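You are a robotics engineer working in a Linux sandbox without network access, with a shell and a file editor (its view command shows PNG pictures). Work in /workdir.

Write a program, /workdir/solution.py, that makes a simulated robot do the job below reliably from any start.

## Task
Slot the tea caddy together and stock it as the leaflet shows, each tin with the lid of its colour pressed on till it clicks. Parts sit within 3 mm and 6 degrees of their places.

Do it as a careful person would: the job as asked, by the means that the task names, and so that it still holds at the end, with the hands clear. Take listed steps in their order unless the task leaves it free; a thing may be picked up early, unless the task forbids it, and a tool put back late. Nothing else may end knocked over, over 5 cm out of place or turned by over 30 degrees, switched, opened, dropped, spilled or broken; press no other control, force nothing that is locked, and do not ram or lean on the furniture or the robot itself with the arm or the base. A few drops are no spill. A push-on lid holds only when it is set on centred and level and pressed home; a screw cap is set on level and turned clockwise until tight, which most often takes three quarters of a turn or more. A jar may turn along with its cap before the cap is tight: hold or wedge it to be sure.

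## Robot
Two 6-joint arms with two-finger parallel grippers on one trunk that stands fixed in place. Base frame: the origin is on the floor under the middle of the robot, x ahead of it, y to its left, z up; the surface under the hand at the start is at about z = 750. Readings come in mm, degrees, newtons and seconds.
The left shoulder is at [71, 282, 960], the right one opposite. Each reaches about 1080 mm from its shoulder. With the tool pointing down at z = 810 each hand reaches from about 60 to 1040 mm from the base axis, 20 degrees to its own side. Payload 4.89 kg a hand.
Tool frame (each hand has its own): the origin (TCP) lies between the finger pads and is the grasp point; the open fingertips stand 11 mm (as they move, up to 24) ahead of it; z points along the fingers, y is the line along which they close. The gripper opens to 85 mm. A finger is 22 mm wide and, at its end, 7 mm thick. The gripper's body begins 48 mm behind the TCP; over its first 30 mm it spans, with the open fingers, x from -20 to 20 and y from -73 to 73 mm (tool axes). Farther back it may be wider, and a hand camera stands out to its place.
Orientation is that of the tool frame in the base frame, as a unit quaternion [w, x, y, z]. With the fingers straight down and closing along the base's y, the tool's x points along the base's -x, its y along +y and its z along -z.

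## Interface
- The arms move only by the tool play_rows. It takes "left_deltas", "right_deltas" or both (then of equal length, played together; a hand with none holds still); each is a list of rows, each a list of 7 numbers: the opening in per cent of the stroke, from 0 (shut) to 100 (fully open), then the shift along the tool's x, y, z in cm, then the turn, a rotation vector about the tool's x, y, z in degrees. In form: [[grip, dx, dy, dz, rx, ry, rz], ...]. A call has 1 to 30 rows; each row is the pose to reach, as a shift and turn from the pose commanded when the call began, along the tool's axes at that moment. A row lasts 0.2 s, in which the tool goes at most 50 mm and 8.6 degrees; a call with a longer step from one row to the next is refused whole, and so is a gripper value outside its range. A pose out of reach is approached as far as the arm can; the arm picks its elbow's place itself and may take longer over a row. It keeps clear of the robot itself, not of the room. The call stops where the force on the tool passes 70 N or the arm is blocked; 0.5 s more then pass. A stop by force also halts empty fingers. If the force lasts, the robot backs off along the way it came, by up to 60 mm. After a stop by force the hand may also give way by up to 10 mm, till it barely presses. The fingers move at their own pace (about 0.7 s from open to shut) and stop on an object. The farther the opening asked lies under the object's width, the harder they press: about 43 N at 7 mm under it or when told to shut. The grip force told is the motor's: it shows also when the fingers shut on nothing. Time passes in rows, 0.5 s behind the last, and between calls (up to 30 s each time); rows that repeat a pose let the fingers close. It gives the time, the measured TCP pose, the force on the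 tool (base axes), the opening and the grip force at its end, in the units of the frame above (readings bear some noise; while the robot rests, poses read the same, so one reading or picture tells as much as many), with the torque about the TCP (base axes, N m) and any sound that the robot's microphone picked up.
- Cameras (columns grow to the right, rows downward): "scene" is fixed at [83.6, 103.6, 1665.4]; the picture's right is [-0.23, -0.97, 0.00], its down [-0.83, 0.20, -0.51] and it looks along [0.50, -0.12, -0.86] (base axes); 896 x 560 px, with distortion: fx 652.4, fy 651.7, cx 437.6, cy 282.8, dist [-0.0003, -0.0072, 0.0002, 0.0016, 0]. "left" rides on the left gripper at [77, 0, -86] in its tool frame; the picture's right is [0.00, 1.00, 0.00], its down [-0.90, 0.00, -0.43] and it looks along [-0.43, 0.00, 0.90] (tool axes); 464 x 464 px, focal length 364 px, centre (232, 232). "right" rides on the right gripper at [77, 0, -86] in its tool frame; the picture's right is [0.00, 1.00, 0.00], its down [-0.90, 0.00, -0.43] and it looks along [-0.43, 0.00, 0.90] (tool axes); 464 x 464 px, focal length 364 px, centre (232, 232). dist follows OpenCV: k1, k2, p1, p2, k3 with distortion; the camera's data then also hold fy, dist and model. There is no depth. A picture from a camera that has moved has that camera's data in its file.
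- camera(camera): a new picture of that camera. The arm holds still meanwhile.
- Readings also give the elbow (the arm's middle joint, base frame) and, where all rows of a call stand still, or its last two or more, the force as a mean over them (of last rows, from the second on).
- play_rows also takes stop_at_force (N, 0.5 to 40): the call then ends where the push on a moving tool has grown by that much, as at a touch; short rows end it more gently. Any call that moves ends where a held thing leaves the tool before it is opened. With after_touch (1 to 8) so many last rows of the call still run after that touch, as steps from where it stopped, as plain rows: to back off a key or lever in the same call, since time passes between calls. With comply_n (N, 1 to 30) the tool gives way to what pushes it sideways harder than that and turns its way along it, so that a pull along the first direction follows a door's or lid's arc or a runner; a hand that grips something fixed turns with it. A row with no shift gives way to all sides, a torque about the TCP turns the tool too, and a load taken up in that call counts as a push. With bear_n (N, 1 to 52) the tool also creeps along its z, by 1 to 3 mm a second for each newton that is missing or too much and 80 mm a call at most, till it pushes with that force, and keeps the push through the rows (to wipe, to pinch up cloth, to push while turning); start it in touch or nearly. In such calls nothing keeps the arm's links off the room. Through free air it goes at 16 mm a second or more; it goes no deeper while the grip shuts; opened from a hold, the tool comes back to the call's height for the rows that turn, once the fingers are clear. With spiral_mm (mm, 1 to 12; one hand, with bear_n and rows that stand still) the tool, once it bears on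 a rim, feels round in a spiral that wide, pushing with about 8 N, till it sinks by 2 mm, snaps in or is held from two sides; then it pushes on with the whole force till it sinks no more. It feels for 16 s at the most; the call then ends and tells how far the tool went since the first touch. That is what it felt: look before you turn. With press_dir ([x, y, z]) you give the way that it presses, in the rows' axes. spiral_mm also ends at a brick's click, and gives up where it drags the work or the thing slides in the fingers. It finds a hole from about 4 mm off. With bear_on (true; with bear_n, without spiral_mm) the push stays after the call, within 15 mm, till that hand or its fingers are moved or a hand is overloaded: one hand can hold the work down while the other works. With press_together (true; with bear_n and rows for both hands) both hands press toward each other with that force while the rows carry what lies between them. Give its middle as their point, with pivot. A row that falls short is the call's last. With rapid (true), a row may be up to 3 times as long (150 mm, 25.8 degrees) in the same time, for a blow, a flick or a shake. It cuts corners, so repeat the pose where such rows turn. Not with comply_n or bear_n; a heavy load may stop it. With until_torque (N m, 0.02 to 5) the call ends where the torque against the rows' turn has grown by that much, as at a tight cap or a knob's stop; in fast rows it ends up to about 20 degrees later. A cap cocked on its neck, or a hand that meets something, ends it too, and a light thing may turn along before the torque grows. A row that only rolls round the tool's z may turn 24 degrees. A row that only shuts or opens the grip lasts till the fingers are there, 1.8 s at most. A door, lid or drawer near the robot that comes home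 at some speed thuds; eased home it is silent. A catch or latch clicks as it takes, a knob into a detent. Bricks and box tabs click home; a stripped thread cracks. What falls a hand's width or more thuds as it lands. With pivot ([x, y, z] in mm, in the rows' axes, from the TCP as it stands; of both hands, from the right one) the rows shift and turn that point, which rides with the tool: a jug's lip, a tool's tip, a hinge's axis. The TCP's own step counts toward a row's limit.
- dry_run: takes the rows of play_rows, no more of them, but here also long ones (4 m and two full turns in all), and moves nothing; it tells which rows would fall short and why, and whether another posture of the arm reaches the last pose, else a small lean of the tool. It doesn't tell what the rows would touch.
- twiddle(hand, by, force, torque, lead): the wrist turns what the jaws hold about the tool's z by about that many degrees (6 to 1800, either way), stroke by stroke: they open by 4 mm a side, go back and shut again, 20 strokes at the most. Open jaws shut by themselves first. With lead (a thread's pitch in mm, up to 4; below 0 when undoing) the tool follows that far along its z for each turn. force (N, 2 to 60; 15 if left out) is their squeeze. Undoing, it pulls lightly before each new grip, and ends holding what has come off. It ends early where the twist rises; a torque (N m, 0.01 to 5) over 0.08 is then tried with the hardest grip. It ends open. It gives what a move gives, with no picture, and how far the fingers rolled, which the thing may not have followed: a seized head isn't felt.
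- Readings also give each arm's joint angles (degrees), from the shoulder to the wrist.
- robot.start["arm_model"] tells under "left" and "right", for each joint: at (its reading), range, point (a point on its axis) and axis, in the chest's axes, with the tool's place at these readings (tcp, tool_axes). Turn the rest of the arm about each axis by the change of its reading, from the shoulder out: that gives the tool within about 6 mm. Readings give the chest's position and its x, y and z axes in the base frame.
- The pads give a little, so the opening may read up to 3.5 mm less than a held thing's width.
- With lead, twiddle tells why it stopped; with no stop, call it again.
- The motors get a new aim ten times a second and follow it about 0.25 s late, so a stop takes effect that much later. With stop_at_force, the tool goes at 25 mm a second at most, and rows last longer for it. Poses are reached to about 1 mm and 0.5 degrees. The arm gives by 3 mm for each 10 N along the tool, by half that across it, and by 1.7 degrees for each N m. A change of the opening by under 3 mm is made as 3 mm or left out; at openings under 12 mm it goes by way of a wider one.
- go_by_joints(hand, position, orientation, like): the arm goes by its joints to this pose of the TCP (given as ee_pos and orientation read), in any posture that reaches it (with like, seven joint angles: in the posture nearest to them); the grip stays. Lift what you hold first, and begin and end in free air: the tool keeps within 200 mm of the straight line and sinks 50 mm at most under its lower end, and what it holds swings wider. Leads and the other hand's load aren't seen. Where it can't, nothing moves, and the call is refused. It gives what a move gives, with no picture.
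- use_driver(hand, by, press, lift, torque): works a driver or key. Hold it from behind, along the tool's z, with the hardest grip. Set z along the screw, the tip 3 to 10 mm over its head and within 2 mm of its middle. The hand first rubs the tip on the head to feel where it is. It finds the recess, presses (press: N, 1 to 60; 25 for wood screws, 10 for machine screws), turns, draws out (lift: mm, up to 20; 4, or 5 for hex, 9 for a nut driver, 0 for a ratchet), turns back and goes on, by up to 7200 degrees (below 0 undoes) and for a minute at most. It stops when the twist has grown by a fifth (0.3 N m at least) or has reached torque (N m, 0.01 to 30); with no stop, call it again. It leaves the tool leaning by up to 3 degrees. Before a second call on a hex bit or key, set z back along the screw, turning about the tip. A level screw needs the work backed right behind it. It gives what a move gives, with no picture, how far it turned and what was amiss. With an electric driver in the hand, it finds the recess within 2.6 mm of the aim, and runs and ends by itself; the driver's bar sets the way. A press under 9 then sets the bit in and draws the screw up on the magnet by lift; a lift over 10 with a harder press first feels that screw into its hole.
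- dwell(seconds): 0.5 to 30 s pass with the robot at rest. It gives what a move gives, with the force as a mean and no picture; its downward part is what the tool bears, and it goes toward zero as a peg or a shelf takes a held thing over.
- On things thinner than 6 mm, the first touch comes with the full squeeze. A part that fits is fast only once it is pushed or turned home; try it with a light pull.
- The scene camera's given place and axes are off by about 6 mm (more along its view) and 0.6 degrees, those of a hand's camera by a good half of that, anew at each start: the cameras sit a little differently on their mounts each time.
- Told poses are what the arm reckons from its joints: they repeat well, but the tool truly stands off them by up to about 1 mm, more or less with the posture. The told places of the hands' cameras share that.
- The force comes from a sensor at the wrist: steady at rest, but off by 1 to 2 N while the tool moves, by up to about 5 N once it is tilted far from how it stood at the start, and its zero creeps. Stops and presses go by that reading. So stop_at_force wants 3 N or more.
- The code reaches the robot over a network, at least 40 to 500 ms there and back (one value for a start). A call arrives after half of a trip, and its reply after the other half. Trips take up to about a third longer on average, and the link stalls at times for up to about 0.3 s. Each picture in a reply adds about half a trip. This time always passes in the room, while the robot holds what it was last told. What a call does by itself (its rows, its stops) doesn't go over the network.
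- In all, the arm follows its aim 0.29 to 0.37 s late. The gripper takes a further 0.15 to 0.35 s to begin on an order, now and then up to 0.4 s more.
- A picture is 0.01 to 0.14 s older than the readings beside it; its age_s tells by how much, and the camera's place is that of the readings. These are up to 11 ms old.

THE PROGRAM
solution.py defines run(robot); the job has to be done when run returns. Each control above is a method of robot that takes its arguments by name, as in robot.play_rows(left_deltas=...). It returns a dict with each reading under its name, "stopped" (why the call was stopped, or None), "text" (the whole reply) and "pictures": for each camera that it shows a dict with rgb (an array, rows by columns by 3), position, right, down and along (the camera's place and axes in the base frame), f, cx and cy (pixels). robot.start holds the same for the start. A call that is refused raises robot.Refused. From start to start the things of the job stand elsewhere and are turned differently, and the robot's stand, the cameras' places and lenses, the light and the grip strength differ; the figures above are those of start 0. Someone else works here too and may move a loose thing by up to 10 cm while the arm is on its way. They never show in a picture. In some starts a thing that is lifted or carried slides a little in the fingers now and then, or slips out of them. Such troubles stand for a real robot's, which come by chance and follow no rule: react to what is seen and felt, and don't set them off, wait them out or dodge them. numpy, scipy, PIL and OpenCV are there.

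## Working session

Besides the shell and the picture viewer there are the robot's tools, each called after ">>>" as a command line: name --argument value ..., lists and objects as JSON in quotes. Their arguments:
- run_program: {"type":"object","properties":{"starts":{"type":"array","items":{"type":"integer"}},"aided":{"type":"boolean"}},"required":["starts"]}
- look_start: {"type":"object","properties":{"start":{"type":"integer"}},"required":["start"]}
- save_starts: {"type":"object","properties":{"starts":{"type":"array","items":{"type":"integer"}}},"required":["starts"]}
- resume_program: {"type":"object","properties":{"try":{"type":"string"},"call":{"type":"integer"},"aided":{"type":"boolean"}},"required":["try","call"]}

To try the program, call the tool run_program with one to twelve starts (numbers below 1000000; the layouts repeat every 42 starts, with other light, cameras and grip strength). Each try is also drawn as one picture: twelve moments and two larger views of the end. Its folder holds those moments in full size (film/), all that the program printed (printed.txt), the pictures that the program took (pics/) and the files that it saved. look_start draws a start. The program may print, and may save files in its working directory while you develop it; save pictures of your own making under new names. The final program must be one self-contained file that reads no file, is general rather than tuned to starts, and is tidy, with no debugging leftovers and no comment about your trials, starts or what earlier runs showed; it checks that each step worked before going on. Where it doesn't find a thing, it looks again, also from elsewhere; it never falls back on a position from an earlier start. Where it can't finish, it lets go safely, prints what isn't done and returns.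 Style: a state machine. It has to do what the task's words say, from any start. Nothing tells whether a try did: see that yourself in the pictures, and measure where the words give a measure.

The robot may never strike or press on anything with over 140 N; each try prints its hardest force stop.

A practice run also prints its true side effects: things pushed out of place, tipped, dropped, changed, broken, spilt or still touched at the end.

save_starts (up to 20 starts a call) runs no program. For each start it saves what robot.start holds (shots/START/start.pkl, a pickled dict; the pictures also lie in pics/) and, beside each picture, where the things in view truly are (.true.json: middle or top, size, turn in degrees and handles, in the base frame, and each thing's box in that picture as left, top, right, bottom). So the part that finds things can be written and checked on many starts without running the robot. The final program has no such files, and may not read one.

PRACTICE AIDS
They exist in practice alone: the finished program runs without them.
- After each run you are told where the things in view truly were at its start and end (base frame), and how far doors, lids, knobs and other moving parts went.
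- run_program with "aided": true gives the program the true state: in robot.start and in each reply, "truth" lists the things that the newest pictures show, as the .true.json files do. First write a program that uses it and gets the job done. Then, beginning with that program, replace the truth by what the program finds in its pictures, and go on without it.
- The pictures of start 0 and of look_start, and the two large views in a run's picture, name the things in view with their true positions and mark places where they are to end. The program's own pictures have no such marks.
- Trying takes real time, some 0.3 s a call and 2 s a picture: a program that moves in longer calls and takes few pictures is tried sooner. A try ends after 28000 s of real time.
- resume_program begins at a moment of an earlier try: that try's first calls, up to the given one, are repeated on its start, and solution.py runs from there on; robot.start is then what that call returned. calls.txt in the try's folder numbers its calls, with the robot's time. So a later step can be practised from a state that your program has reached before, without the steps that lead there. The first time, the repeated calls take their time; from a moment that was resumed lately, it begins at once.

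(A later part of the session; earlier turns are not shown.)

>>> run_program --starts '[140,141,142,143,144,145,146,147,148,149,150,151]'

```text
start 140: the program ran to its end; ended at 1372 s after 574 calls; force stops 0; side effects: none; picture: runs/036_start140/film.png
truly, at the start (base frame, mm): caddy base middle [438.0, 94.0, 760.0], turned -47.0 degrees; short wall middle [643.0, 262.0, 785.0], turned 45.0 degrees; short wall middle [668.0, 238.0, 785.0], turned 45.0 degrees; short wall middle [692.0, 214.0, 785.0], turned 45.0 degrees; short wall middle [716.0, 189.0, 785.0], turned 45.0 degrees; long wall middle [619.0, 286.0, 780.0], turned 45.0 degrees; long wall middle [595.0, 310.0, 780.0], turned 45.0 degrees; tall wall middle [571.0, 334.0, 810.0], turned 45.0 degrees; green tea tin middle [725.0, -67.0, 793.0], turned -45.0 degrees; red tea tin middle [953.0, -56.0, 787.0], turned -118.0 degrees; yellow tea tin middle [809.0, 109.0, 787.0], turned -144.0 degrees; white pot middle [830.0, -55.0, 800.0], turned -145.0 degrees; white name clip middle [564.0, -176.0, 755.0], turned 96.0 degrees; brown pot middle [762.0, 32.0, 800.0], turned 56.0 degrees; blue pot middle [915.0, 69.0, 794.0], turned -44.0 degrees; blue name clip middle [887.0, -6.0, 760.0], turned 86.0 degrees
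truly, at the end (base frame, mm): caddy base middle [437.0, 94.0, 760.0], turned -47.0 degrees; short wall middle [507.0, 19.0, 787.0], turned 43.0 degrees; short wall middle [460.0, 69.0, 787.0], turned 43.0 degrees; short wall middle [414.0, 118.0, 787.0], turned 43.0 degrees; short wall middle [367.0, 168.0, 787.0], turned 43.0 degrees; long wall middle [388.0, 47.0, 792.0], turned 133.0 degrees; long wall middle [437.0, 93.0, 792.0], turned 133.0 degrees; tall wall middle [487.0, 140.0, 822.0], turned 133.0 degrees; green tea tin middle [416.0, 167.0, 807.0], turned 12.0 degrees; red tea tin middle [463.0, 117.0, 807.0], turned -29.0 degrees; yellow tea tin middle [510.0, 67.0, 807.0], turned 175.0 degrees; white pot middle [366.0, 120.0, 814.0], turned -162.0 degrees; white name clip middle [341.0, 97.0, 807.0], turned 133.0 degrees; brown pot middle [413.0, 70.0, 814.0], turned 84.0 degrees; brown name clip middle [388.0, 47.0, 807.0], turned -47.0 degrees; blue pot middle [459.0, 20.0, 814.0], turned -86.0 degrees
The caddy is put together and stocked.
574 calls recover@266 survey@272 recover@358 survey@359 recover@521 survey@524

start 141: the program ran to its end; ended at 1166 s after 495 calls; force stops 0; side effects: none; picture: runs/036_start141/film.png
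truly, at the start (base frame, mm): caddy base middle [442.0, -40.0, 760.0], turned -51.0 degrees; short wall middle [643.0, 120.0, 785.0], turned 45.0 degrees; short wall middle [668.0, 96.0, 785.0], turned 45.0 degrees; short wall middle [692.0, 72.0, 785.0], turned 45.0 degrees; short wall middle [716.0, 48.0, 785.0], turned 45.0 degrees; long wall middle [619.0, 144.0, 780.0], turned 45.0 degrees; long wall middle [595.0, 168.0, 780.0], turned 45.0 degrees; tall wall middle [571.0, 192.0, 810.0], turned 45.0 degrees; green tea tin middle [725.0, -209.0, 793.0], turned -45.0 degrees; red tea tin middle [796.0, -293.0, 793.0], turned 73.0 degrees; yellow tea tin middle [663.0, -166.0, 793.0], turned -78.0 degrees; white pot middle [914.0, -26.0, 794.0], turned 45.0 degrees; white name clip middle [895.0, -274.0, 760.0], turned -103.0 degrees; brown pot middle [646.0, -276.0, 800.0], turned 9.0 degrees; brown name clip middle [835.0, -193.0, 766.0], turned -66.0 degrees; blue pot middle [742.0, -32.0, 798.0], turned 152.0 degrees
truly, at the end (base frame, mm): caddy base middle [442.0, -40.0, 760.0], turned -51.0 degrees; short wall middle [506.0, -120.0, 787.0], turned 39.0 degrees; short wall middle [463.0, -67.0, 787.0], turned 39.0 degrees; short wall middle [420.0, -14.0, 787.0], turned 39.0 degrees; short wall middle [377.0, 38.0, 787.0], turned 39.0 degrees; long wall middle [389.0, -84.0, 792.0], turned 129.0 degrees; long wall middle [441.0, -41.0, 792.0], turned 129.0 degrees; tall wall middle [495.0, 2.0, 822.0], turned 129.0 degrees; green tea tin middle [426.0, 34.0, 807.0], turned 55.0 degrees; red tea tin middle [468.0, -19.0, 807.0], turned -173.0 degrees; yellow tea tin middle [512.0, -72.0, 807.0], turned -114.0 degrees; white pot middle [372.0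, -10.0, 814.0], turned 69.0 degrees; white name clip middle [346.0, -31.0, 807.0], turned -51.0 degrees; brown pot middle [415.0, -63.0, 814.0], turned 78.0 degrees; brown name clip middle [389.0, -84.0, 807.0], turned -51.0 degrees; blue pot middle [459.0, -115.0, 814.0], turned 176.0 degrees
The caddy is put together and stocked.
495 calls recover@101

start 142: the program ran to its end; ended at 1249 s after 528 calls; force stops 0; side effects: none; picture: runs/036_start142/film.png
truly, at the start (base frame, mm): caddy base middle [504.0, 23.0, 760.0], turned -50.0 degrees; short wall middle [714.0, 191.0, 785.0], turned 45.0 degrees; short wall middle [738.0, 167.0, 785.0], turned 45.0 degrees; short wall middle [762.0, 143.0, 785.0], turned 45.0 degrees; short wall middle [786.0, 119.0, 785.0], turned 45.0 degrees; long wall middle [690.0, 215.0, 780.0], turned 45.0 degrees; long wall middle [666.0, 239.0, 780.0], turned 45.0 degrees; tall wall middle [642.0, 263.0, 810.0], turned 45.0 degrees; green tea tin middle [795.0, -138.0, 793.0], turned -45.0 degrees; red tea tin middle [856.0, -198.0, 793.0], turned -45.0 degrees; yellow tea tin middle [904.0, -134.0, 793.0], turned -141.0 degrees; white pot middle [970.0, 73.0, 794.0], turned -41.0 degrees; white name clip middle [573.0, -185.0, 760.0], turned -175.0 degrees; brown pot middle [976.0, -200.0, 794.0], turned -161.0 degrees; brown name clip middle [681.0, -291.0, 755.0], turned 164.0 degrees; blue pot middle [894.0, -38.0, 797.0], turned -34.0 degrees
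truly, at the end (base frame, mm): caddy base middle [504.0, 22.0, 760.0], turned -50.0 degrees; short wall middle [569.0, -56.0, 787.0], turned 40.0 degrees; short wall middle [526.0, -4.0, 787.0], turned 40.0 degrees; short wall middle [482.0, 49.0, 787.0], turned 40.0 degrees; short wall middle [439.0, 101.0, 787.0], turned 40.0 degrees; long wall middle [452.0, -22.0, 792.0], turned 130.0 degrees; long wall middle [504.0, 22.0, 792.0], turned 130.0 degrees; tall wall middle [557.0, 66.0, 822.0], turned 130.0 degrees; red tea tin middle [531.0, 44.0, 807.0], turned 40.0 degrees; yellow tea tin middle [574.0, -8.0, 807.0], turned -27.0 degrees; white pot middle [435.0, 53.0, 814.0], turned -17.0 degrees; white name clip middle [408.0, 31.0, 807.0], turned 129.0 degrees; brown pot middle [477.0, 0.0, 814.0], turned -61.0 degrees; brown name clip middle [452.0, -22.0, 807.0], turned 130.0 degrees; blue pot middle [521.0, -53.0, 814.0], turned 36.0 degrees; blue name clip middle [496.0, -74.0, 807.0], turned 130.0 degrees
The caddy is put together and stocked.
528 calls recover@285 survey@289

start 143: the program ran to its end; ended at 997 s after 462 calls; force stops 0; side effects: none; picture: runs/036_start143/film.png
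truly, at the start (base frame, mm): caddy base middle [515.0, -6.0, 760.0], turned -45.0 degrees; short wall middle [679.0, 156.0, 785.0], turned 45.0 degrees; short wall middle [703.0, 132.0, 785.0], turned 45.0 degrees; short wall middle [727.0, 107.0, 785.0], turned 45.0 degrees; short wall middle [751.0, 83.0, 785.0], turned 45.0 degrees; long wall middle [655.0, 180.0, 780.0], turned 45.0 degrees; long wall middle [631.0, 204.0, 780.0], turned 45.0 degrees; tall wall middle [607.0, 228.0, 810.0], turned 45.0 degrees; green tea tin middle [760.0, -173.0, 793.0], turned -45.0 degrees; red tea tin middle [822.0, 36.0, 787.0], turned -17.0 degrees; yellow tea tin middle [903.0, -8.0, 787.0], turned 67.0 degrees; white pot middle [963.0, -119.0, 794.0], turned 42.0 degrees; white name clip middle [560.0, -206.0, 766.0], turned -135.0 degrees; brown pot middle [872.0, -277.0, 797.0], turned 43.0 degrees; brown name clip middle [852.0, -111.0, 766.0], turned 97.0 degrees; blue pot middle [940.0, -243.0, 794.0], turned 86.0 degrees
truly, at the end (base frame, mm): caddy base middle [516.0, -5.0, 760.0], turned -45.0 degrees; short wall middle [588.0, -78.0, 787.0], turned 45.0 degrees; short wall middle [540.0, -29.0, 787.0], turned 45.0 degrees; short wall middle [493.0, 19.0, 787.0], turned 45.0 degrees; short wall middle [445.0, 68.0, 787.0], turned 45.0 degrees; long wall middle [468.0, -53.0, 792.0], turned -45.0 degrees; long wall middle [516.0, -5.0, 792.0], turned 135.0 degrees; tall wall middle [565.0, 43.0, 822.0], turned 134.0 degrees; green tea tin middle [492.0, 66.0, 807.0], turned 60.0 degrees; red tea tin middle [540.0, 18.0, 807.0], turned -2.0 degrees; yellow tea tin middle [588.0, -30.0, 807.0], turned 126.0 degrees; white pot middle [444.0, 19.0, 814.0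], turned 72.0 degrees; white name clip middle [420.0, -5.0, 807.0], turned 135.0 degrees; brown pot middle [492.0, -30.0, 814.0], turned 162.0 degrees; brown name clip middle [467.0, -53.0, 807.0], turned 135.0 degrees; blue pot middle [540.0, -78.0, 814.0], turned -153.0 degrees
The caddy is put together and stocked.
462 calls

start 144: the program ran to its end; ended at 1326 s after 527 calls; force stops 0; side effects: none; picture: runs/036_start144/film.png
truly, at the start (base frame, mm): caddy base middle [474.0, 21.0, 760.0], turned -45.0 degrees; short wall middle [643.0, 191.0, 785.0], turned 45.0 degrees; short wall middle [668.0, 167.0, 785.0], turned 45.0 degrees; short wall middle [692.0, 143.0, 785.0], turned 45.0 degrees; short wall middle [716.0, 119.0, 785.0], turned 45.0 degrees; long wall middle [619.0, 215.0, 780.0], turned 45.0 degrees; long wall middle [595.0, 239.0, 780.0], turned 45.0 degrees; tall wall middle [571.0, 263.0, 810.0], turned 45.0 degrees; green tea tin middle [725.0, -138.0, 793.0], turned -45.0 degrees; red tea tin middle [797.0, -230.0, 793.0], turned 71.0 degrees; yellow tea tin middle [674.0, -69.0, 793.0], turned 40.0 degrees; white pot middle [941.0, -120.0, 794.0], turned -70.0 degrees; white name clip middle [583.0, -213.0, 766.0], turned 70.0 degrees; brown pot middle [740.0, -37.0, 800.0], turned -139.0 degrees; brown name clip middle [555.0, -101.0, 760.0], turned -135.0 degrees; blue pot middle [696.0, -216.0, 800.0], turned -156.0 degrees
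truly, at the end (base frame, mm): caddy base middle [473.0, 21.0, 760.0], turned -45.0 degrees; short wall middle [546.0, -51.0, 787.0], turned 45.0 degrees; short wall middle [498.0, -3.0, 787.0], turned 45.0 degrees; short wall middle [449.0, 45.0, 787.0], turned 45.0 degrees; short wall middle [401.0, 93.0, 787.0], turned 45.0 degrees; long wall middle [425.0, -28.0, 792.0], turned 135.0 degrees; long wall middle [473.0, 21.0, 792.0], turned -45.0 degrees; tall wall middle [521.0, 69.0, 823.0], turned 135.0 degrees; green tea tin middle [449.0, 92.0, 807.0], turned 42.0 degrees; red tea tin middle [498.0, 44.0, 807.0], turned -161.0 degrees; yellow tea tin middle [546.0, -4.0, 807.0], turned 9.0 degrees; white pot middle [401.0, 45.0, 814.0], turned -10.0 degrees; white name clip middle [377.0, 20.0, 807.0], turned 135.0 degrees; brown pot middle [450.0, -4.0, 814.0], turned -169.0 degrees; brown name clip middle [425.0, -27.0, 807.0], turned 135.0 degrees; blue pot middle [498.0, -51.0, 814.0], turned 163.0 degrees
The caddy is put together and stocked.
527 calls recover@276 survey@279 replan@320 recover@457 survey@460 recover@479 survey@484

start 145: the program ran to its end; ended at 1289 s after 511 calls; force stops 0; side effects: none; picture: runs/036_start145/film.png
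truly, at the start (base frame, mm): caddy base middle [501.0, -3.0, 760.0], turned -44.0 degrees; short wall middle [679.0, 156.0, 785.0], turned 45.0 degrees; short wall middle [703.0, 132.0, 785.0], turned 45.0 degrees; short wall middle [727.0, 107.0, 785.0], turned 45.0 degrees; short wall middle [751.0, 83.0, 785.0], turned 45.0 degrees; long wall middle [655.0, 180.0, 780.0], turned 45.0 degrees; long wall middle [631.0, 204.0, 780.0], turned 45.0 degrees; tall wall middle [607.0, 228.0, 810.0], turned 45.0 degrees; green tea tin middle [760.0, -173.0, 793.0], turned -45.0 degrees; red tea tin middle [820.0, -233.0, 793.0], turned -45.0 degrees; yellow tea tin middle [728.0, -92.0, 793.0], turned 19.0 degrees; white pot middle [940.0, -194.0, 798.0], turned -15.0 degrees; white name clip middle [676.0, -359.0, 755.0], turned 149.0 degrees; brown pot middle [892.0, -270.0, 794.0], turned 80.0 degrees; brown name clip middle [1021.0, -85.0, 760.0], turned 123.0 degrees; blue pot middle [880.0, 7.0, 794.0], turned -2.0 degrees
truly, at the end (base frame, mm): caddy base middle [502.0, -3.0, 760.0], turned -44.0 degrees; short wall middle [576.0, -74.0, 787.0], turned 46.0 degrees; short wall middle [526.0, -27.0, 787.0], turned 46.0 degrees; short wall middle [477.0, 20.0, 787.0], turned 46.0 degrees; short wall middle [428.0, 68.0, 787.0], turned 46.0 degrees; long wall middle [455.0, -52.0, 792.0], turned 136.0 degrees; long wall middle [502.0, -3.0, 792.0], turned -44.0 degrees; tall wall middle [549.0, 46.0, 822.0], turned -44.0 degrees; green tea tin middle [477.0, 69.0, 807.0], turned 1.0 degrees; red tea tin middle [526.0, 22.0, 807.0], turned 46.0 degrees; yellow tea tin middle [576.0, -26.0, 807.0], turned -10.0 degrees; white pot middle [428.0, 20.0, 814.0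], turned 46.0 degrees; white name clip middle [406.0, -5.0, 807.0], turned -44.0 degrees; brown pot middle [478.0, -29.0, 814.0], turned -164.0 degrees; brown name clip middle [454.0, -51.0, 807.0], turned 136.0 degrees; blue pot middle [528.0, -75.0, 814.0], turned 74.0 degrees
The caddy is put together and stocked.
511 calls survey@285

start 146: the program ran to its end; ended at 368 s after 86 calls; force stops 0; side effects: none; picture: runs/036_start146/film.png
truly, at the start (base frame, mm): caddy base middle [346.0, 359.0, 760.0], turned -3.0 degrees; short wall middle [370.0, 590.0, 785.0], turned 90.0 degrees; short wall middle [404.0, 590.0, 785.0], turned 90.0 degrees; short wall middle [438.0, 590.0, 785.0], turned 90.0 degrees; short wall middle [472.0, 590.0, 785.0], turned 90.0 degrees; long wall middle [336.0, 590.0, 780.0], turned 90.0 degrees; long wall middle [302.0, 590.0, 780.0], turned 90.0 degrees; tall wall middle [268.0, 590.0, 810.0], turned 90.0 degrees; green tea tin middle [660.0, 415.0, 793.0], turned 0.0 degrees; red tea tin middle [786.0, 353.0, 793.0], turned -65.0 degrees; yellow tea tin middle [582.0, 322.0, 793.0], turned -135.0 degrees; white pot middle [629.0, 635.0, 794.0], turned -174.0 degrees; white name clip middle [827.0, 230.0, 760.0], turned 155.0 degrees; brown pot middle [666.0, 556.0, 797.0], turned 94.0 degrees; brown name clip middle [489.0, 229.0, 760.0], turned 43.0 degrees; blue pot middle [583.0, 524.0, 800.0], turned -123.0 degrees
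truly, at the end (base frame, mm): caddy base middle [346.0, 359.0, 760.0], turned -3.0 degrees; short wall middle [370.0, 590.0, 785.0], turned 90.0 degrees; short wall middle [404.0, 590.0, 785.0], turned 90.0 degrees; short wall middle [438.0, 590.0, 785.0], turned 90.0 degrees; short wall middle [472.0, 590.0, 785.0], turned 90.0 degrees; long wall middle [336.0, 590.0, 780.0], turned 90.0 degrees; long wall middle [302.0, 590.0, 780.0], turned 90.0 degrees; tall wall middle [268.0, 590.0, 810.0], turned 90.0 degrees; green tea tin middle [660.0, 415.0, 793.0], turned 0.0 degrees; red tea tin middle [786.0, 353.0, 793.0], turned -65.0 degrees; yellow tea tin middle [582.0, 322.0, 793.0], turned -135.0 degrees; white pot middle [629.0, 635.0, 794.0], turned -174.0 degrees; white name clip middle [827.0, 230.0, 760.0], turned 155.0 degrees; brown pot middle [666.0, 556.0, 797.0], turned 94.0 degrees; brown name clip middle [489.0, 229.0, 760.0], turned 43.0 degrees; blue pot middle [583.0, 524.0, 800.0], turned -123.0 degrees
Not done: short wall, short wall, short wall, short wall, long wall, long wall, tall wall, white name clip, brown name clip, blue name clip, green tin, red tin, yellow tin, green lid, red lid, yellow lid, white pot, brown pot, blue pot (the short wall cannot be got at).
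86 calls survey@42 recover@46 recover@49 recover@52 recover@55 recover@58 recover@61 recover@64 recover@67 recover@70 recover@73 recover@76 recover@79 recover@82

start 147: the program ran to its end; ended at 1099 s after 522 calls; force stops 0; side effects: none; picture: runs/036_start147/film.png
truly, at the start (base frame, mm): caddy base middle [447.0, 95.0, 760.0], turned -46.0 degrees; short wall middle [637.0, 259.0, 785.0], turned 45.0 degrees; short wall middle [661.0, 235.0, 785.0], turned 45.0 degrees; short wall middle [686.0, 211.0, 785.0], turned 45.0 degrees; short wall middle [710.0, 187.0, 785.0], turned 45.0 degrees; long wall middle [613.0, 282.0, 780.0], turned 45.0 degrees; long wall middle [589.0, 306.0, 780.0], turned 45.0 degrees; tall wall middle [565.0, 330.0, 810.0], turned 45.0 degrees; green tea tin middle [725.0, -67.0, 793.0], turned -45.0 degrees; red tea tin middle [780.0, -208.0, 792.0], turned -17.0 degrees; yellow tea tin middle [656.0, 0.0, 793.0], turned 76.0 degrees; white pot middle [907.0, 104.0, 794.0], turned -172.0 degrees; white name clip middle [861.0, -178.0, 760.0], turned 76.0 degrees; brown pot middle [969.0, 2.0, 794.0], turned 72.0 degrees; brown name clip middle [520.0, -95.0, 766.0], turned 0.0 degrees; blue pot middle [780.0, 64.0, 798.0], turned 47.0 degrees
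truly, at the end (base frame, mm): caddy base middle [447.0, 95.0, 760.0], turned -46.0 degrees; short wall middle [518.0, 21.0, 787.0], turned 44.0 degrees; short wall middle [471.0, 70.0, 787.0], turned 44.0 degrees; short wall middle [424.0, 119.0, 787.0], turned 44.0 degrees; short wall middle [377.0, 169.0, 787.0], turned 44.0 degrees; long wall middle [398.0, 48.0, 792.0], turned 134.0 degrees; long wall middle [447.0, 95.0, 792.0], turned 134.0 degrees; tall wall middle [496.0, 142.0, 822.0], turned 134.0 degrees; green tea tin middle [426.0, 168.0, 807.0], turned -47.0 degrees; red tea tin middle [472.0, 119.0, 807.0], turned 101.0 degrees; yellow tea tin middle [520.0, 70.0, 807.0], turned 75.0 degrees; white pot middle [376.0, 120.0, 814.0], turned -173.0 degrees; white name clip middle [350.0, 98.0, 807.0], turned 134.0 degrees; brown pot middle [422.0, 72.0, 814.0], turned 140.0 degrees; brown name clip middle [398.0, 49.0, 807.0], turned -46.0 degrees; blue pot middle [470.0, 23.0, 814.0], turned 91.0 degrees
The caddy is put together and stocked.
522 calls recover@58 recover@372

start 148: the program ran to its end; ended at 1130 s after 510 calls; force stops 0; side effects: none; picture: runs/036_start148/film.png
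truly, at the start (base frame, mm): caddy base middle [544.0, -50.0, 760.0], turned -45.0 degrees; short wall middle [714.0, 120.0, 785.0], turned 45.0 degrees; short wall middle [738.0, 96.0, 785.0], turned 45.0 degrees; short wall middle [762.0, 72.0, 785.0], turned 45.0 degrees; short wall middle [786.0, 48.0, 785.0], turned 45.0 degrees; long wall middle [690.0, 144.0, 780.0], turned 45.0 degrees; long wall middle [666.0, 168.0, 780.0], turned 45.0 degrees; tall wall middle [642.0, 192.0, 810.0], turned 45.0 degrees; green tea tin middle [795.0, -209.0, 793.0], turned -45.0 degrees; red tea tin middle [710.0, -51.0, 787.0], turned 122.0 degrees; yellow tea tin middle [900.0, 52.0, 787.0], turned -22.0 degrees; white pot middle [959.0, -223.0, 800.0], turned 164.0 degrees; white name clip middle [657.0, -210.0, 766.0], turned 19.0 degrees; brown pot middle [733.0, -139.0, 800.0], turned 90.0 degrees; brown name clip middle [791.0, -459.0, 760.0], turned 29.0 degrees; blue pot middle [845.0, -149.0, 800.0], turned -11.0 degrees
truly, at the end (base frame, mm): caddy base middle [544.0, -50.0, 760.0], turned -45.0 degrees; short wall middle [617.0, -121.0, 787.0], turned 45.0 degrees; short wall middle [569.0, -73.0, 787.0], turned 45.0 degrees; short wall middle [521.0, -25.0, 787.0], turned 45.0 degrees; short wall middle [472.0, 22.0, 787.0], turned 45.0 degrees; long wall middle [497.0, -98.0, 792.0], turned 135.0 degrees; long wall middle [545.0, -49.0, 792.0], turned 135.0 degrees; tall wall middle [593.0, -1.0, 822.0], turned -45.0 degrees; green tea tin middle [521.0, 23.0, 807.0], turned -105.0 degrees; red tea tin middle [570.0, -25.0, 807.0], turned 122.0 degrees; yellow tea tin middle [618.0, -74.0, 807.0], turned 39.0 degrees; white pot middle [473.0,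 -26.0, 814.0], turned -136.0 degrees; white name clip middle [449.0, -50.0, 807.0], turned 135.0 degrees; brown pot middle [521.0, -74.0, 814.0], turned 136.0 degrees; brown name clip middle [496.0, -98.0, 807.0], turned -45.0 degrees; blue pot middle [570.0, -121.0, 814.0], turned -55.0 degrees
The caddy is put together and stocked.
510 calls

start 149: the program ran to its end; ended at 1068 s after 506 calls; force stops 0; side effects: none; picture: runs/036_start149/film.png
truly, at the start (base frame, mm): caddy base middle [532.0, 40.0, 760.0], turned -40.0 degrees; short wall middle [714.0, 191.0, 785.0], turned 45.0 degrees; short wall middle [738.0, 167.0, 785.0], turned 45.0 degrees; short wall middle [762.0, 143.0, 785.0], turned 45.0 degrees; short wall middle [786.0, 119.0, 785.0], turned 45.0 degrees; long wall middle [690.0, 215.0, 780.0], turned 45.0 degrees; long wall middle [666.0, 239.0, 780.0], turned 45.0 degrees; tall wall middle [642.0, 263.0, 810.0], turned 45.0 degrees; green tea tin middle [795.0, -138.0, 793.0], turned -45.0 degrees; red tea tin middle [811.0, -228.0, 793.0], turned -123.0 degrees; yellow tea tin middle [990.0, -2.0, 787.0], turned -100.0 degrees; white pot middle [921.0, -95.0, 800.0], turned -167.0 degrees; white name clip middle [547.0, -156.0, 760.0], turned 140.0 degrees; brown pot middle [899.0, 88.0, 794.0], turned -134.0 degrees; brown name clip middle [640.0, -250.0, 755.0], turned 132.0 degrees; blue pot middle [781.0, -15.0, 800.0], turned 172.0 degrees
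truly, at the end (base frame, mm): caddy base middle [531.0, 40.0, 760.0], turned -40.0 degrees; short wall middle [610.0, -26.0, 787.0], turned 50.0 degrees; short wall middle [558.0, 18.0, 787.0], turned 50.0 degrees; short wall middle [506.0, 62.0, 787.0], turned 50.0 degrees; short wall middle [454.0, 106.0, 787.0], turned 50.0 degrees; long wall middle [488.0, -12.0, 792.0], turned -40.0 degrees; long wall middle [532.0, 40.0, 792.0], turned -40.0 degrees; tall wall middle [576.0, 91.0, 822.0], turned -40.0 degrees; green tea tin middle [502.0, 110.0, 807.0], turned 4.0 degrees; red tea tin middle [555.0, 65.0, 807.0], turned 2.0 degrees; yellow tea tin middle [606.0, 22.0, 807.0], turned 10.0 degrees; white pot middle [458.0, 58.0, 814.0], turned -117.0 degrees; white name clip middle [437.0, 32.0, 807.0], turned 139.0 degrees; brown pot middle [510.0, 12.0, 814.0], turned -84.0 degrees; brown name clip middle [488.0, -12.0, 807.0], turned 140.0 degrees; blue pot middle [561.0, -30.0, 814.0], turned -168.0 degrees
The caddy is put together and stocked.
506 calls recover@80

start 150: the program ran to its end; ended at 1140 s after 479 calls; force stops 0; side effects: none; picture: runs/036_start150/film.png
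truly, at the start (base frame, mm): caddy base middle [445.0, 24.0, 760.0], turned -47.0 degrees; short wall middle [643.0, 191.0, 785.0], turned 45.0 degrees; short wall middle [668.0, 167.0, 785.0], turned 45.0 degrees; short wall middle [692.0, 143.0, 785.0], turned 45.0 degrees; short wall middle [716.0, 119.0, 785.0], turned 45.0 degrees; long wall middle [619.0, 215.0, 780.0], turned 45.0 degrees; long wall middle [595.0, 239.0, 780.0], turned 45.0 degrees; tall wall middle [571.0, 263.0, 810.0], turned 45.0 degrees; green tea tin middle [713.0, -132.0, 793.0], turned -45.0 degrees; red tea tin middle [925.0, -25.0, 787.0], turned 63.0 degrees; yellow tea tin middle [848.0, 83.0, 787.0], turned -46.0 degrees; white pot middle [948.0, -131.0, 794.0], turned 123.0 degrees; white name clip middle [704.0, -270.0, 766.0], turned -119.0 degrees; brown pot middle [668.0, -32.0, 800.0], turned 131.0 degrees; brown name clip middle [831.0, -64.0, 764.0], turned -150.0 degrees; blue pot middle [768.0, 21.0, 794.0], turned 129.0 degrees
truly, at the end (base frame, mm): caddy base middle [445.0, 24.0, 760.0], turned -47.0 degrees; short wall middle [515.0, -51.0, 787.0], turned 43.0 degrees; short wall middle [469.0, -1.0, 787.0], turned 43.0 degrees; short wall middle [423.0, 49.0, 787.0], turned 43.0 degrees; short wall middle [376.0, 99.0, 787.0], turned 43.0 degrees; long wall middle [396.0, -23.0, 792.0], turned 133.0 degrees; long wall middle [446.0, 23.0, 792.0], turned 133.0 degrees; tall wall middle [495.0, 70.0, 822.0], turned 133.0 degrees; green tea tin middle [424.0, 96.0, 807.0], turned -51.0 degrees; red tea tin middle [471.0, 48.0, 807.0], turned 136.0 degrees; yellow tea tin middle [518.0, -3.0, 807.0], turned -78.0 degrees; white pot middle [374.0, 52.0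, 814.0], turned 166.0 degrees; white name clip middle [349.0, 27.0, 807.0], turned -47.0 degrees; brown pot middle [421.0, 0.0, 814.0], turned 174.0 degrees; brown name clip middle [395.0, -22.0, 807.0], turned 133.0 degrees; blue pot middle [468.0, -50.0, 814.0], turned 127.0 degrees
The caddy is put together and stocked.
479 calls

start 151: the program ran to its end; ended at 1177 s after 471 calls; force stops 0; side effects: none; picture: runs/036_start151/film.png
truly, at the start (base frame, mm): caddy base middle [491.0, -47.0, 760.0], turned -43.0 degrees; short wall middle [643.0, 120.0, 785.0], turned 45.0 degrees; short wall middle [668.0, 96.0, 785.0], turned 45.0 degrees; short wall middle [692.0, 72.0, 785.0], turned 45.0 degrees; short wall middle [716.0, 48.0, 785.0], turned 45.0 degrees; long wall middle [619.0, 144.0, 780.0], turned 45.0 degrees; long wall middle [595.0, 168.0, 780.0], turned 45.0 degrees; tall wall middle [571.0, 192.0, 810.0], turned 45.0 degrees; green tea tin middle [725.0, -209.0, 793.0], turned -45.0 degrees; red tea tin middle [832.0, 44.0, 787.0], turned -26.0 degrees; yellow tea tin middle [589.0, -332.0, 791.0], turned -91.0 degrees; white pot middle [871.0, -57.0, 794.0], turned 28.0 degrees; white name clip middle [709.0, -281.0, 766.0], turned -74.0 degrees; brown pot middle [951.0, -183.0, 794.0], turned -6.0 degrees; brown name clip middle [459.0, -216.0, 760.0], turned 46.0 degrees; blue pot middle [842.0, -196.0, 800.0], turned 29.0 degrees
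truly, at the end (base frame, mm): caddy base middle [491.0, -47.0, 760.0], turned -43.0 degrees; short wall middle [566.0, -116.0, 787.0], turned 47.0 degrees; short wall middle [516.0, -70.0, 787.0], turned 47.0 degrees; short wall middle [467.0, -24.0, 787.0], turned 47.0 degrees; short wall middle [417.0, 23.0, 787.0], turned 47.0 degrees; long wall middle [446.0, -97.0, 792.0], turned 137.0 degrees; long wall middle [492.0, -47.0, 792.0], turned 137.0 degrees; tall wall middle [538.0, 3.0, 822.0], turned -43.0 degrees; green tea tin middle [464.0, 24.0, 807.0], turned -39.0 degrees; red tea tin middle [514.0, -23.0, 807.0], turned -25.0 degrees; yellow tea tin middle [564.0, -69.0, 807.0], turned -15.0 degrees; white pot middle [871.0, -57.0, 794.0], turned 28.0 degrees; white name clip middle [397.0, -51.0, 807.0], turned -43.0 degrees; brown pot middle [951.0, -183.0, 794.0], turned -6.0 degrees; brown name clip middle [446.0, -97.0, 807.0], turned 137.0 degrees; blue pot middle [842.0, -196.0, 800.0], turned 29.0 degrees
Not done: yellow lid, white pot, brown pot, blue pot (the yellow lid cannot be got at).
471 calls recover@282 recover@337 recover@347 recover@349 recover@420 recover@424 recover@428 recover@432 recover@436 recover@440 recover@444 recover@448 recover@452 recover@456
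```

```bash
cd /workdir && wc -l src/*.py && python dev/sum.py 36 146 151 | head -100; ls runs/036_start146 | head -50
```

```text
    90 src/a_head.py
   117 src/b_solid.py
   285 src/c_arm.py
   286 src/d_view.py
   100 src/e_parts.py
    88 src/f_find.py
   211 src/g_stock.py
   333 src/h_cell.py
   243 src/i_plan.py
   554 src/z_job.py
  2307 total
036_start146 worst 0 stopovers 0: survey@42 None; recover@46 left arm fell short of its goal; recover@49 short wall cannot be got at; recover@52 short wall cannot be got at; recover@55 short wall cannot be got at; recover@58 short wall cannot be got at; recover@61 short wall cannot be got at; recover@64 short wall cannot be got at; recover@67 short wall cannot be got at; recover@70 short wall cannot be got at; recover@73 short wall cannot be got at; recover@76 short wall cannot be got at; recover@79 short wall cannot be got at; recover@82 short wall cannot be got at
036_start151 worst 1.0 stopovers 3: relocate base [0.1, 0.0]; relocate base [0.2, 0.0]; recover@282 green tin slipped; green lid 337 stopped in row 18 (left hand): the arm was blocked (forearm on something outsi; recover@337 a finger met something beside green lid; recover@347 left arm fell short of its goal; recover@349 left arm fell short of its goal; green lid 379 stopped in row 2 (left hand): it sank and bears again, or is held from two sid; green lid off 5.0,0.0,0.0; recover@420 yellow lid cannot be got at; recover@424 yellow lid cannot be got at; recover@428 yellow lid cannot be got at; recover@432 yellow lid cannot be got at; recover@436 yellow lid cannot be got at; recover@440 yellow lid cannot be got at; recover@444 yellow lid cannot be got at; recover@448 yellow lid cannot be got at; recover@452 yellow lid cannot be got at; recover@456 yellow lid cannot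 be got at; recover@460 yellow lid cannot be got at; recover@464 yellow lid cannot be got at
calls.txt
film
film.png
log.txt
pics
printed.txt
solution.py
state_034_find_stock.pkl
state_046_recover.pkl
state_047_sight.pkl
state_049_choose.pkl
state_049_recover.pkl
state_050_sight.pkl
state_052_choose.pkl
state_052_recover.pkl
state_053_sight.pkl
state_055_choose.pkl
state_055_recover.pkl
state_056_sight.pkl
state_058_choose.pkl
state_058_recover.pkl
state_059_sight.pkl
state_061_choose.pkl
state_061_recover.pkl
state_062_sight.pkl
state_064_choose.pkl
state_064_recover.pkl
state_065_sight.pkl
state_067_choose.pkl
state_067_recover.pkl
state_068_sight.pkl
state_070_choose.pkl
state_070_recover.pkl
state_071_sight.pkl
state_073_choose.pkl
state_073_recover.pkl
state_074_sight.pkl
state_076_choose.pkl
state_076_recover.pkl
state_077_sight.pkl
state_079_choose.pkl
state_079_recover.pkl
state_080_sight.pkl
state_082_choose.pkl
state_082_recover.pkl
state_083_sight.pkl
state_085_choose.pkl
state_085_finish.pkl
trace.txt
```

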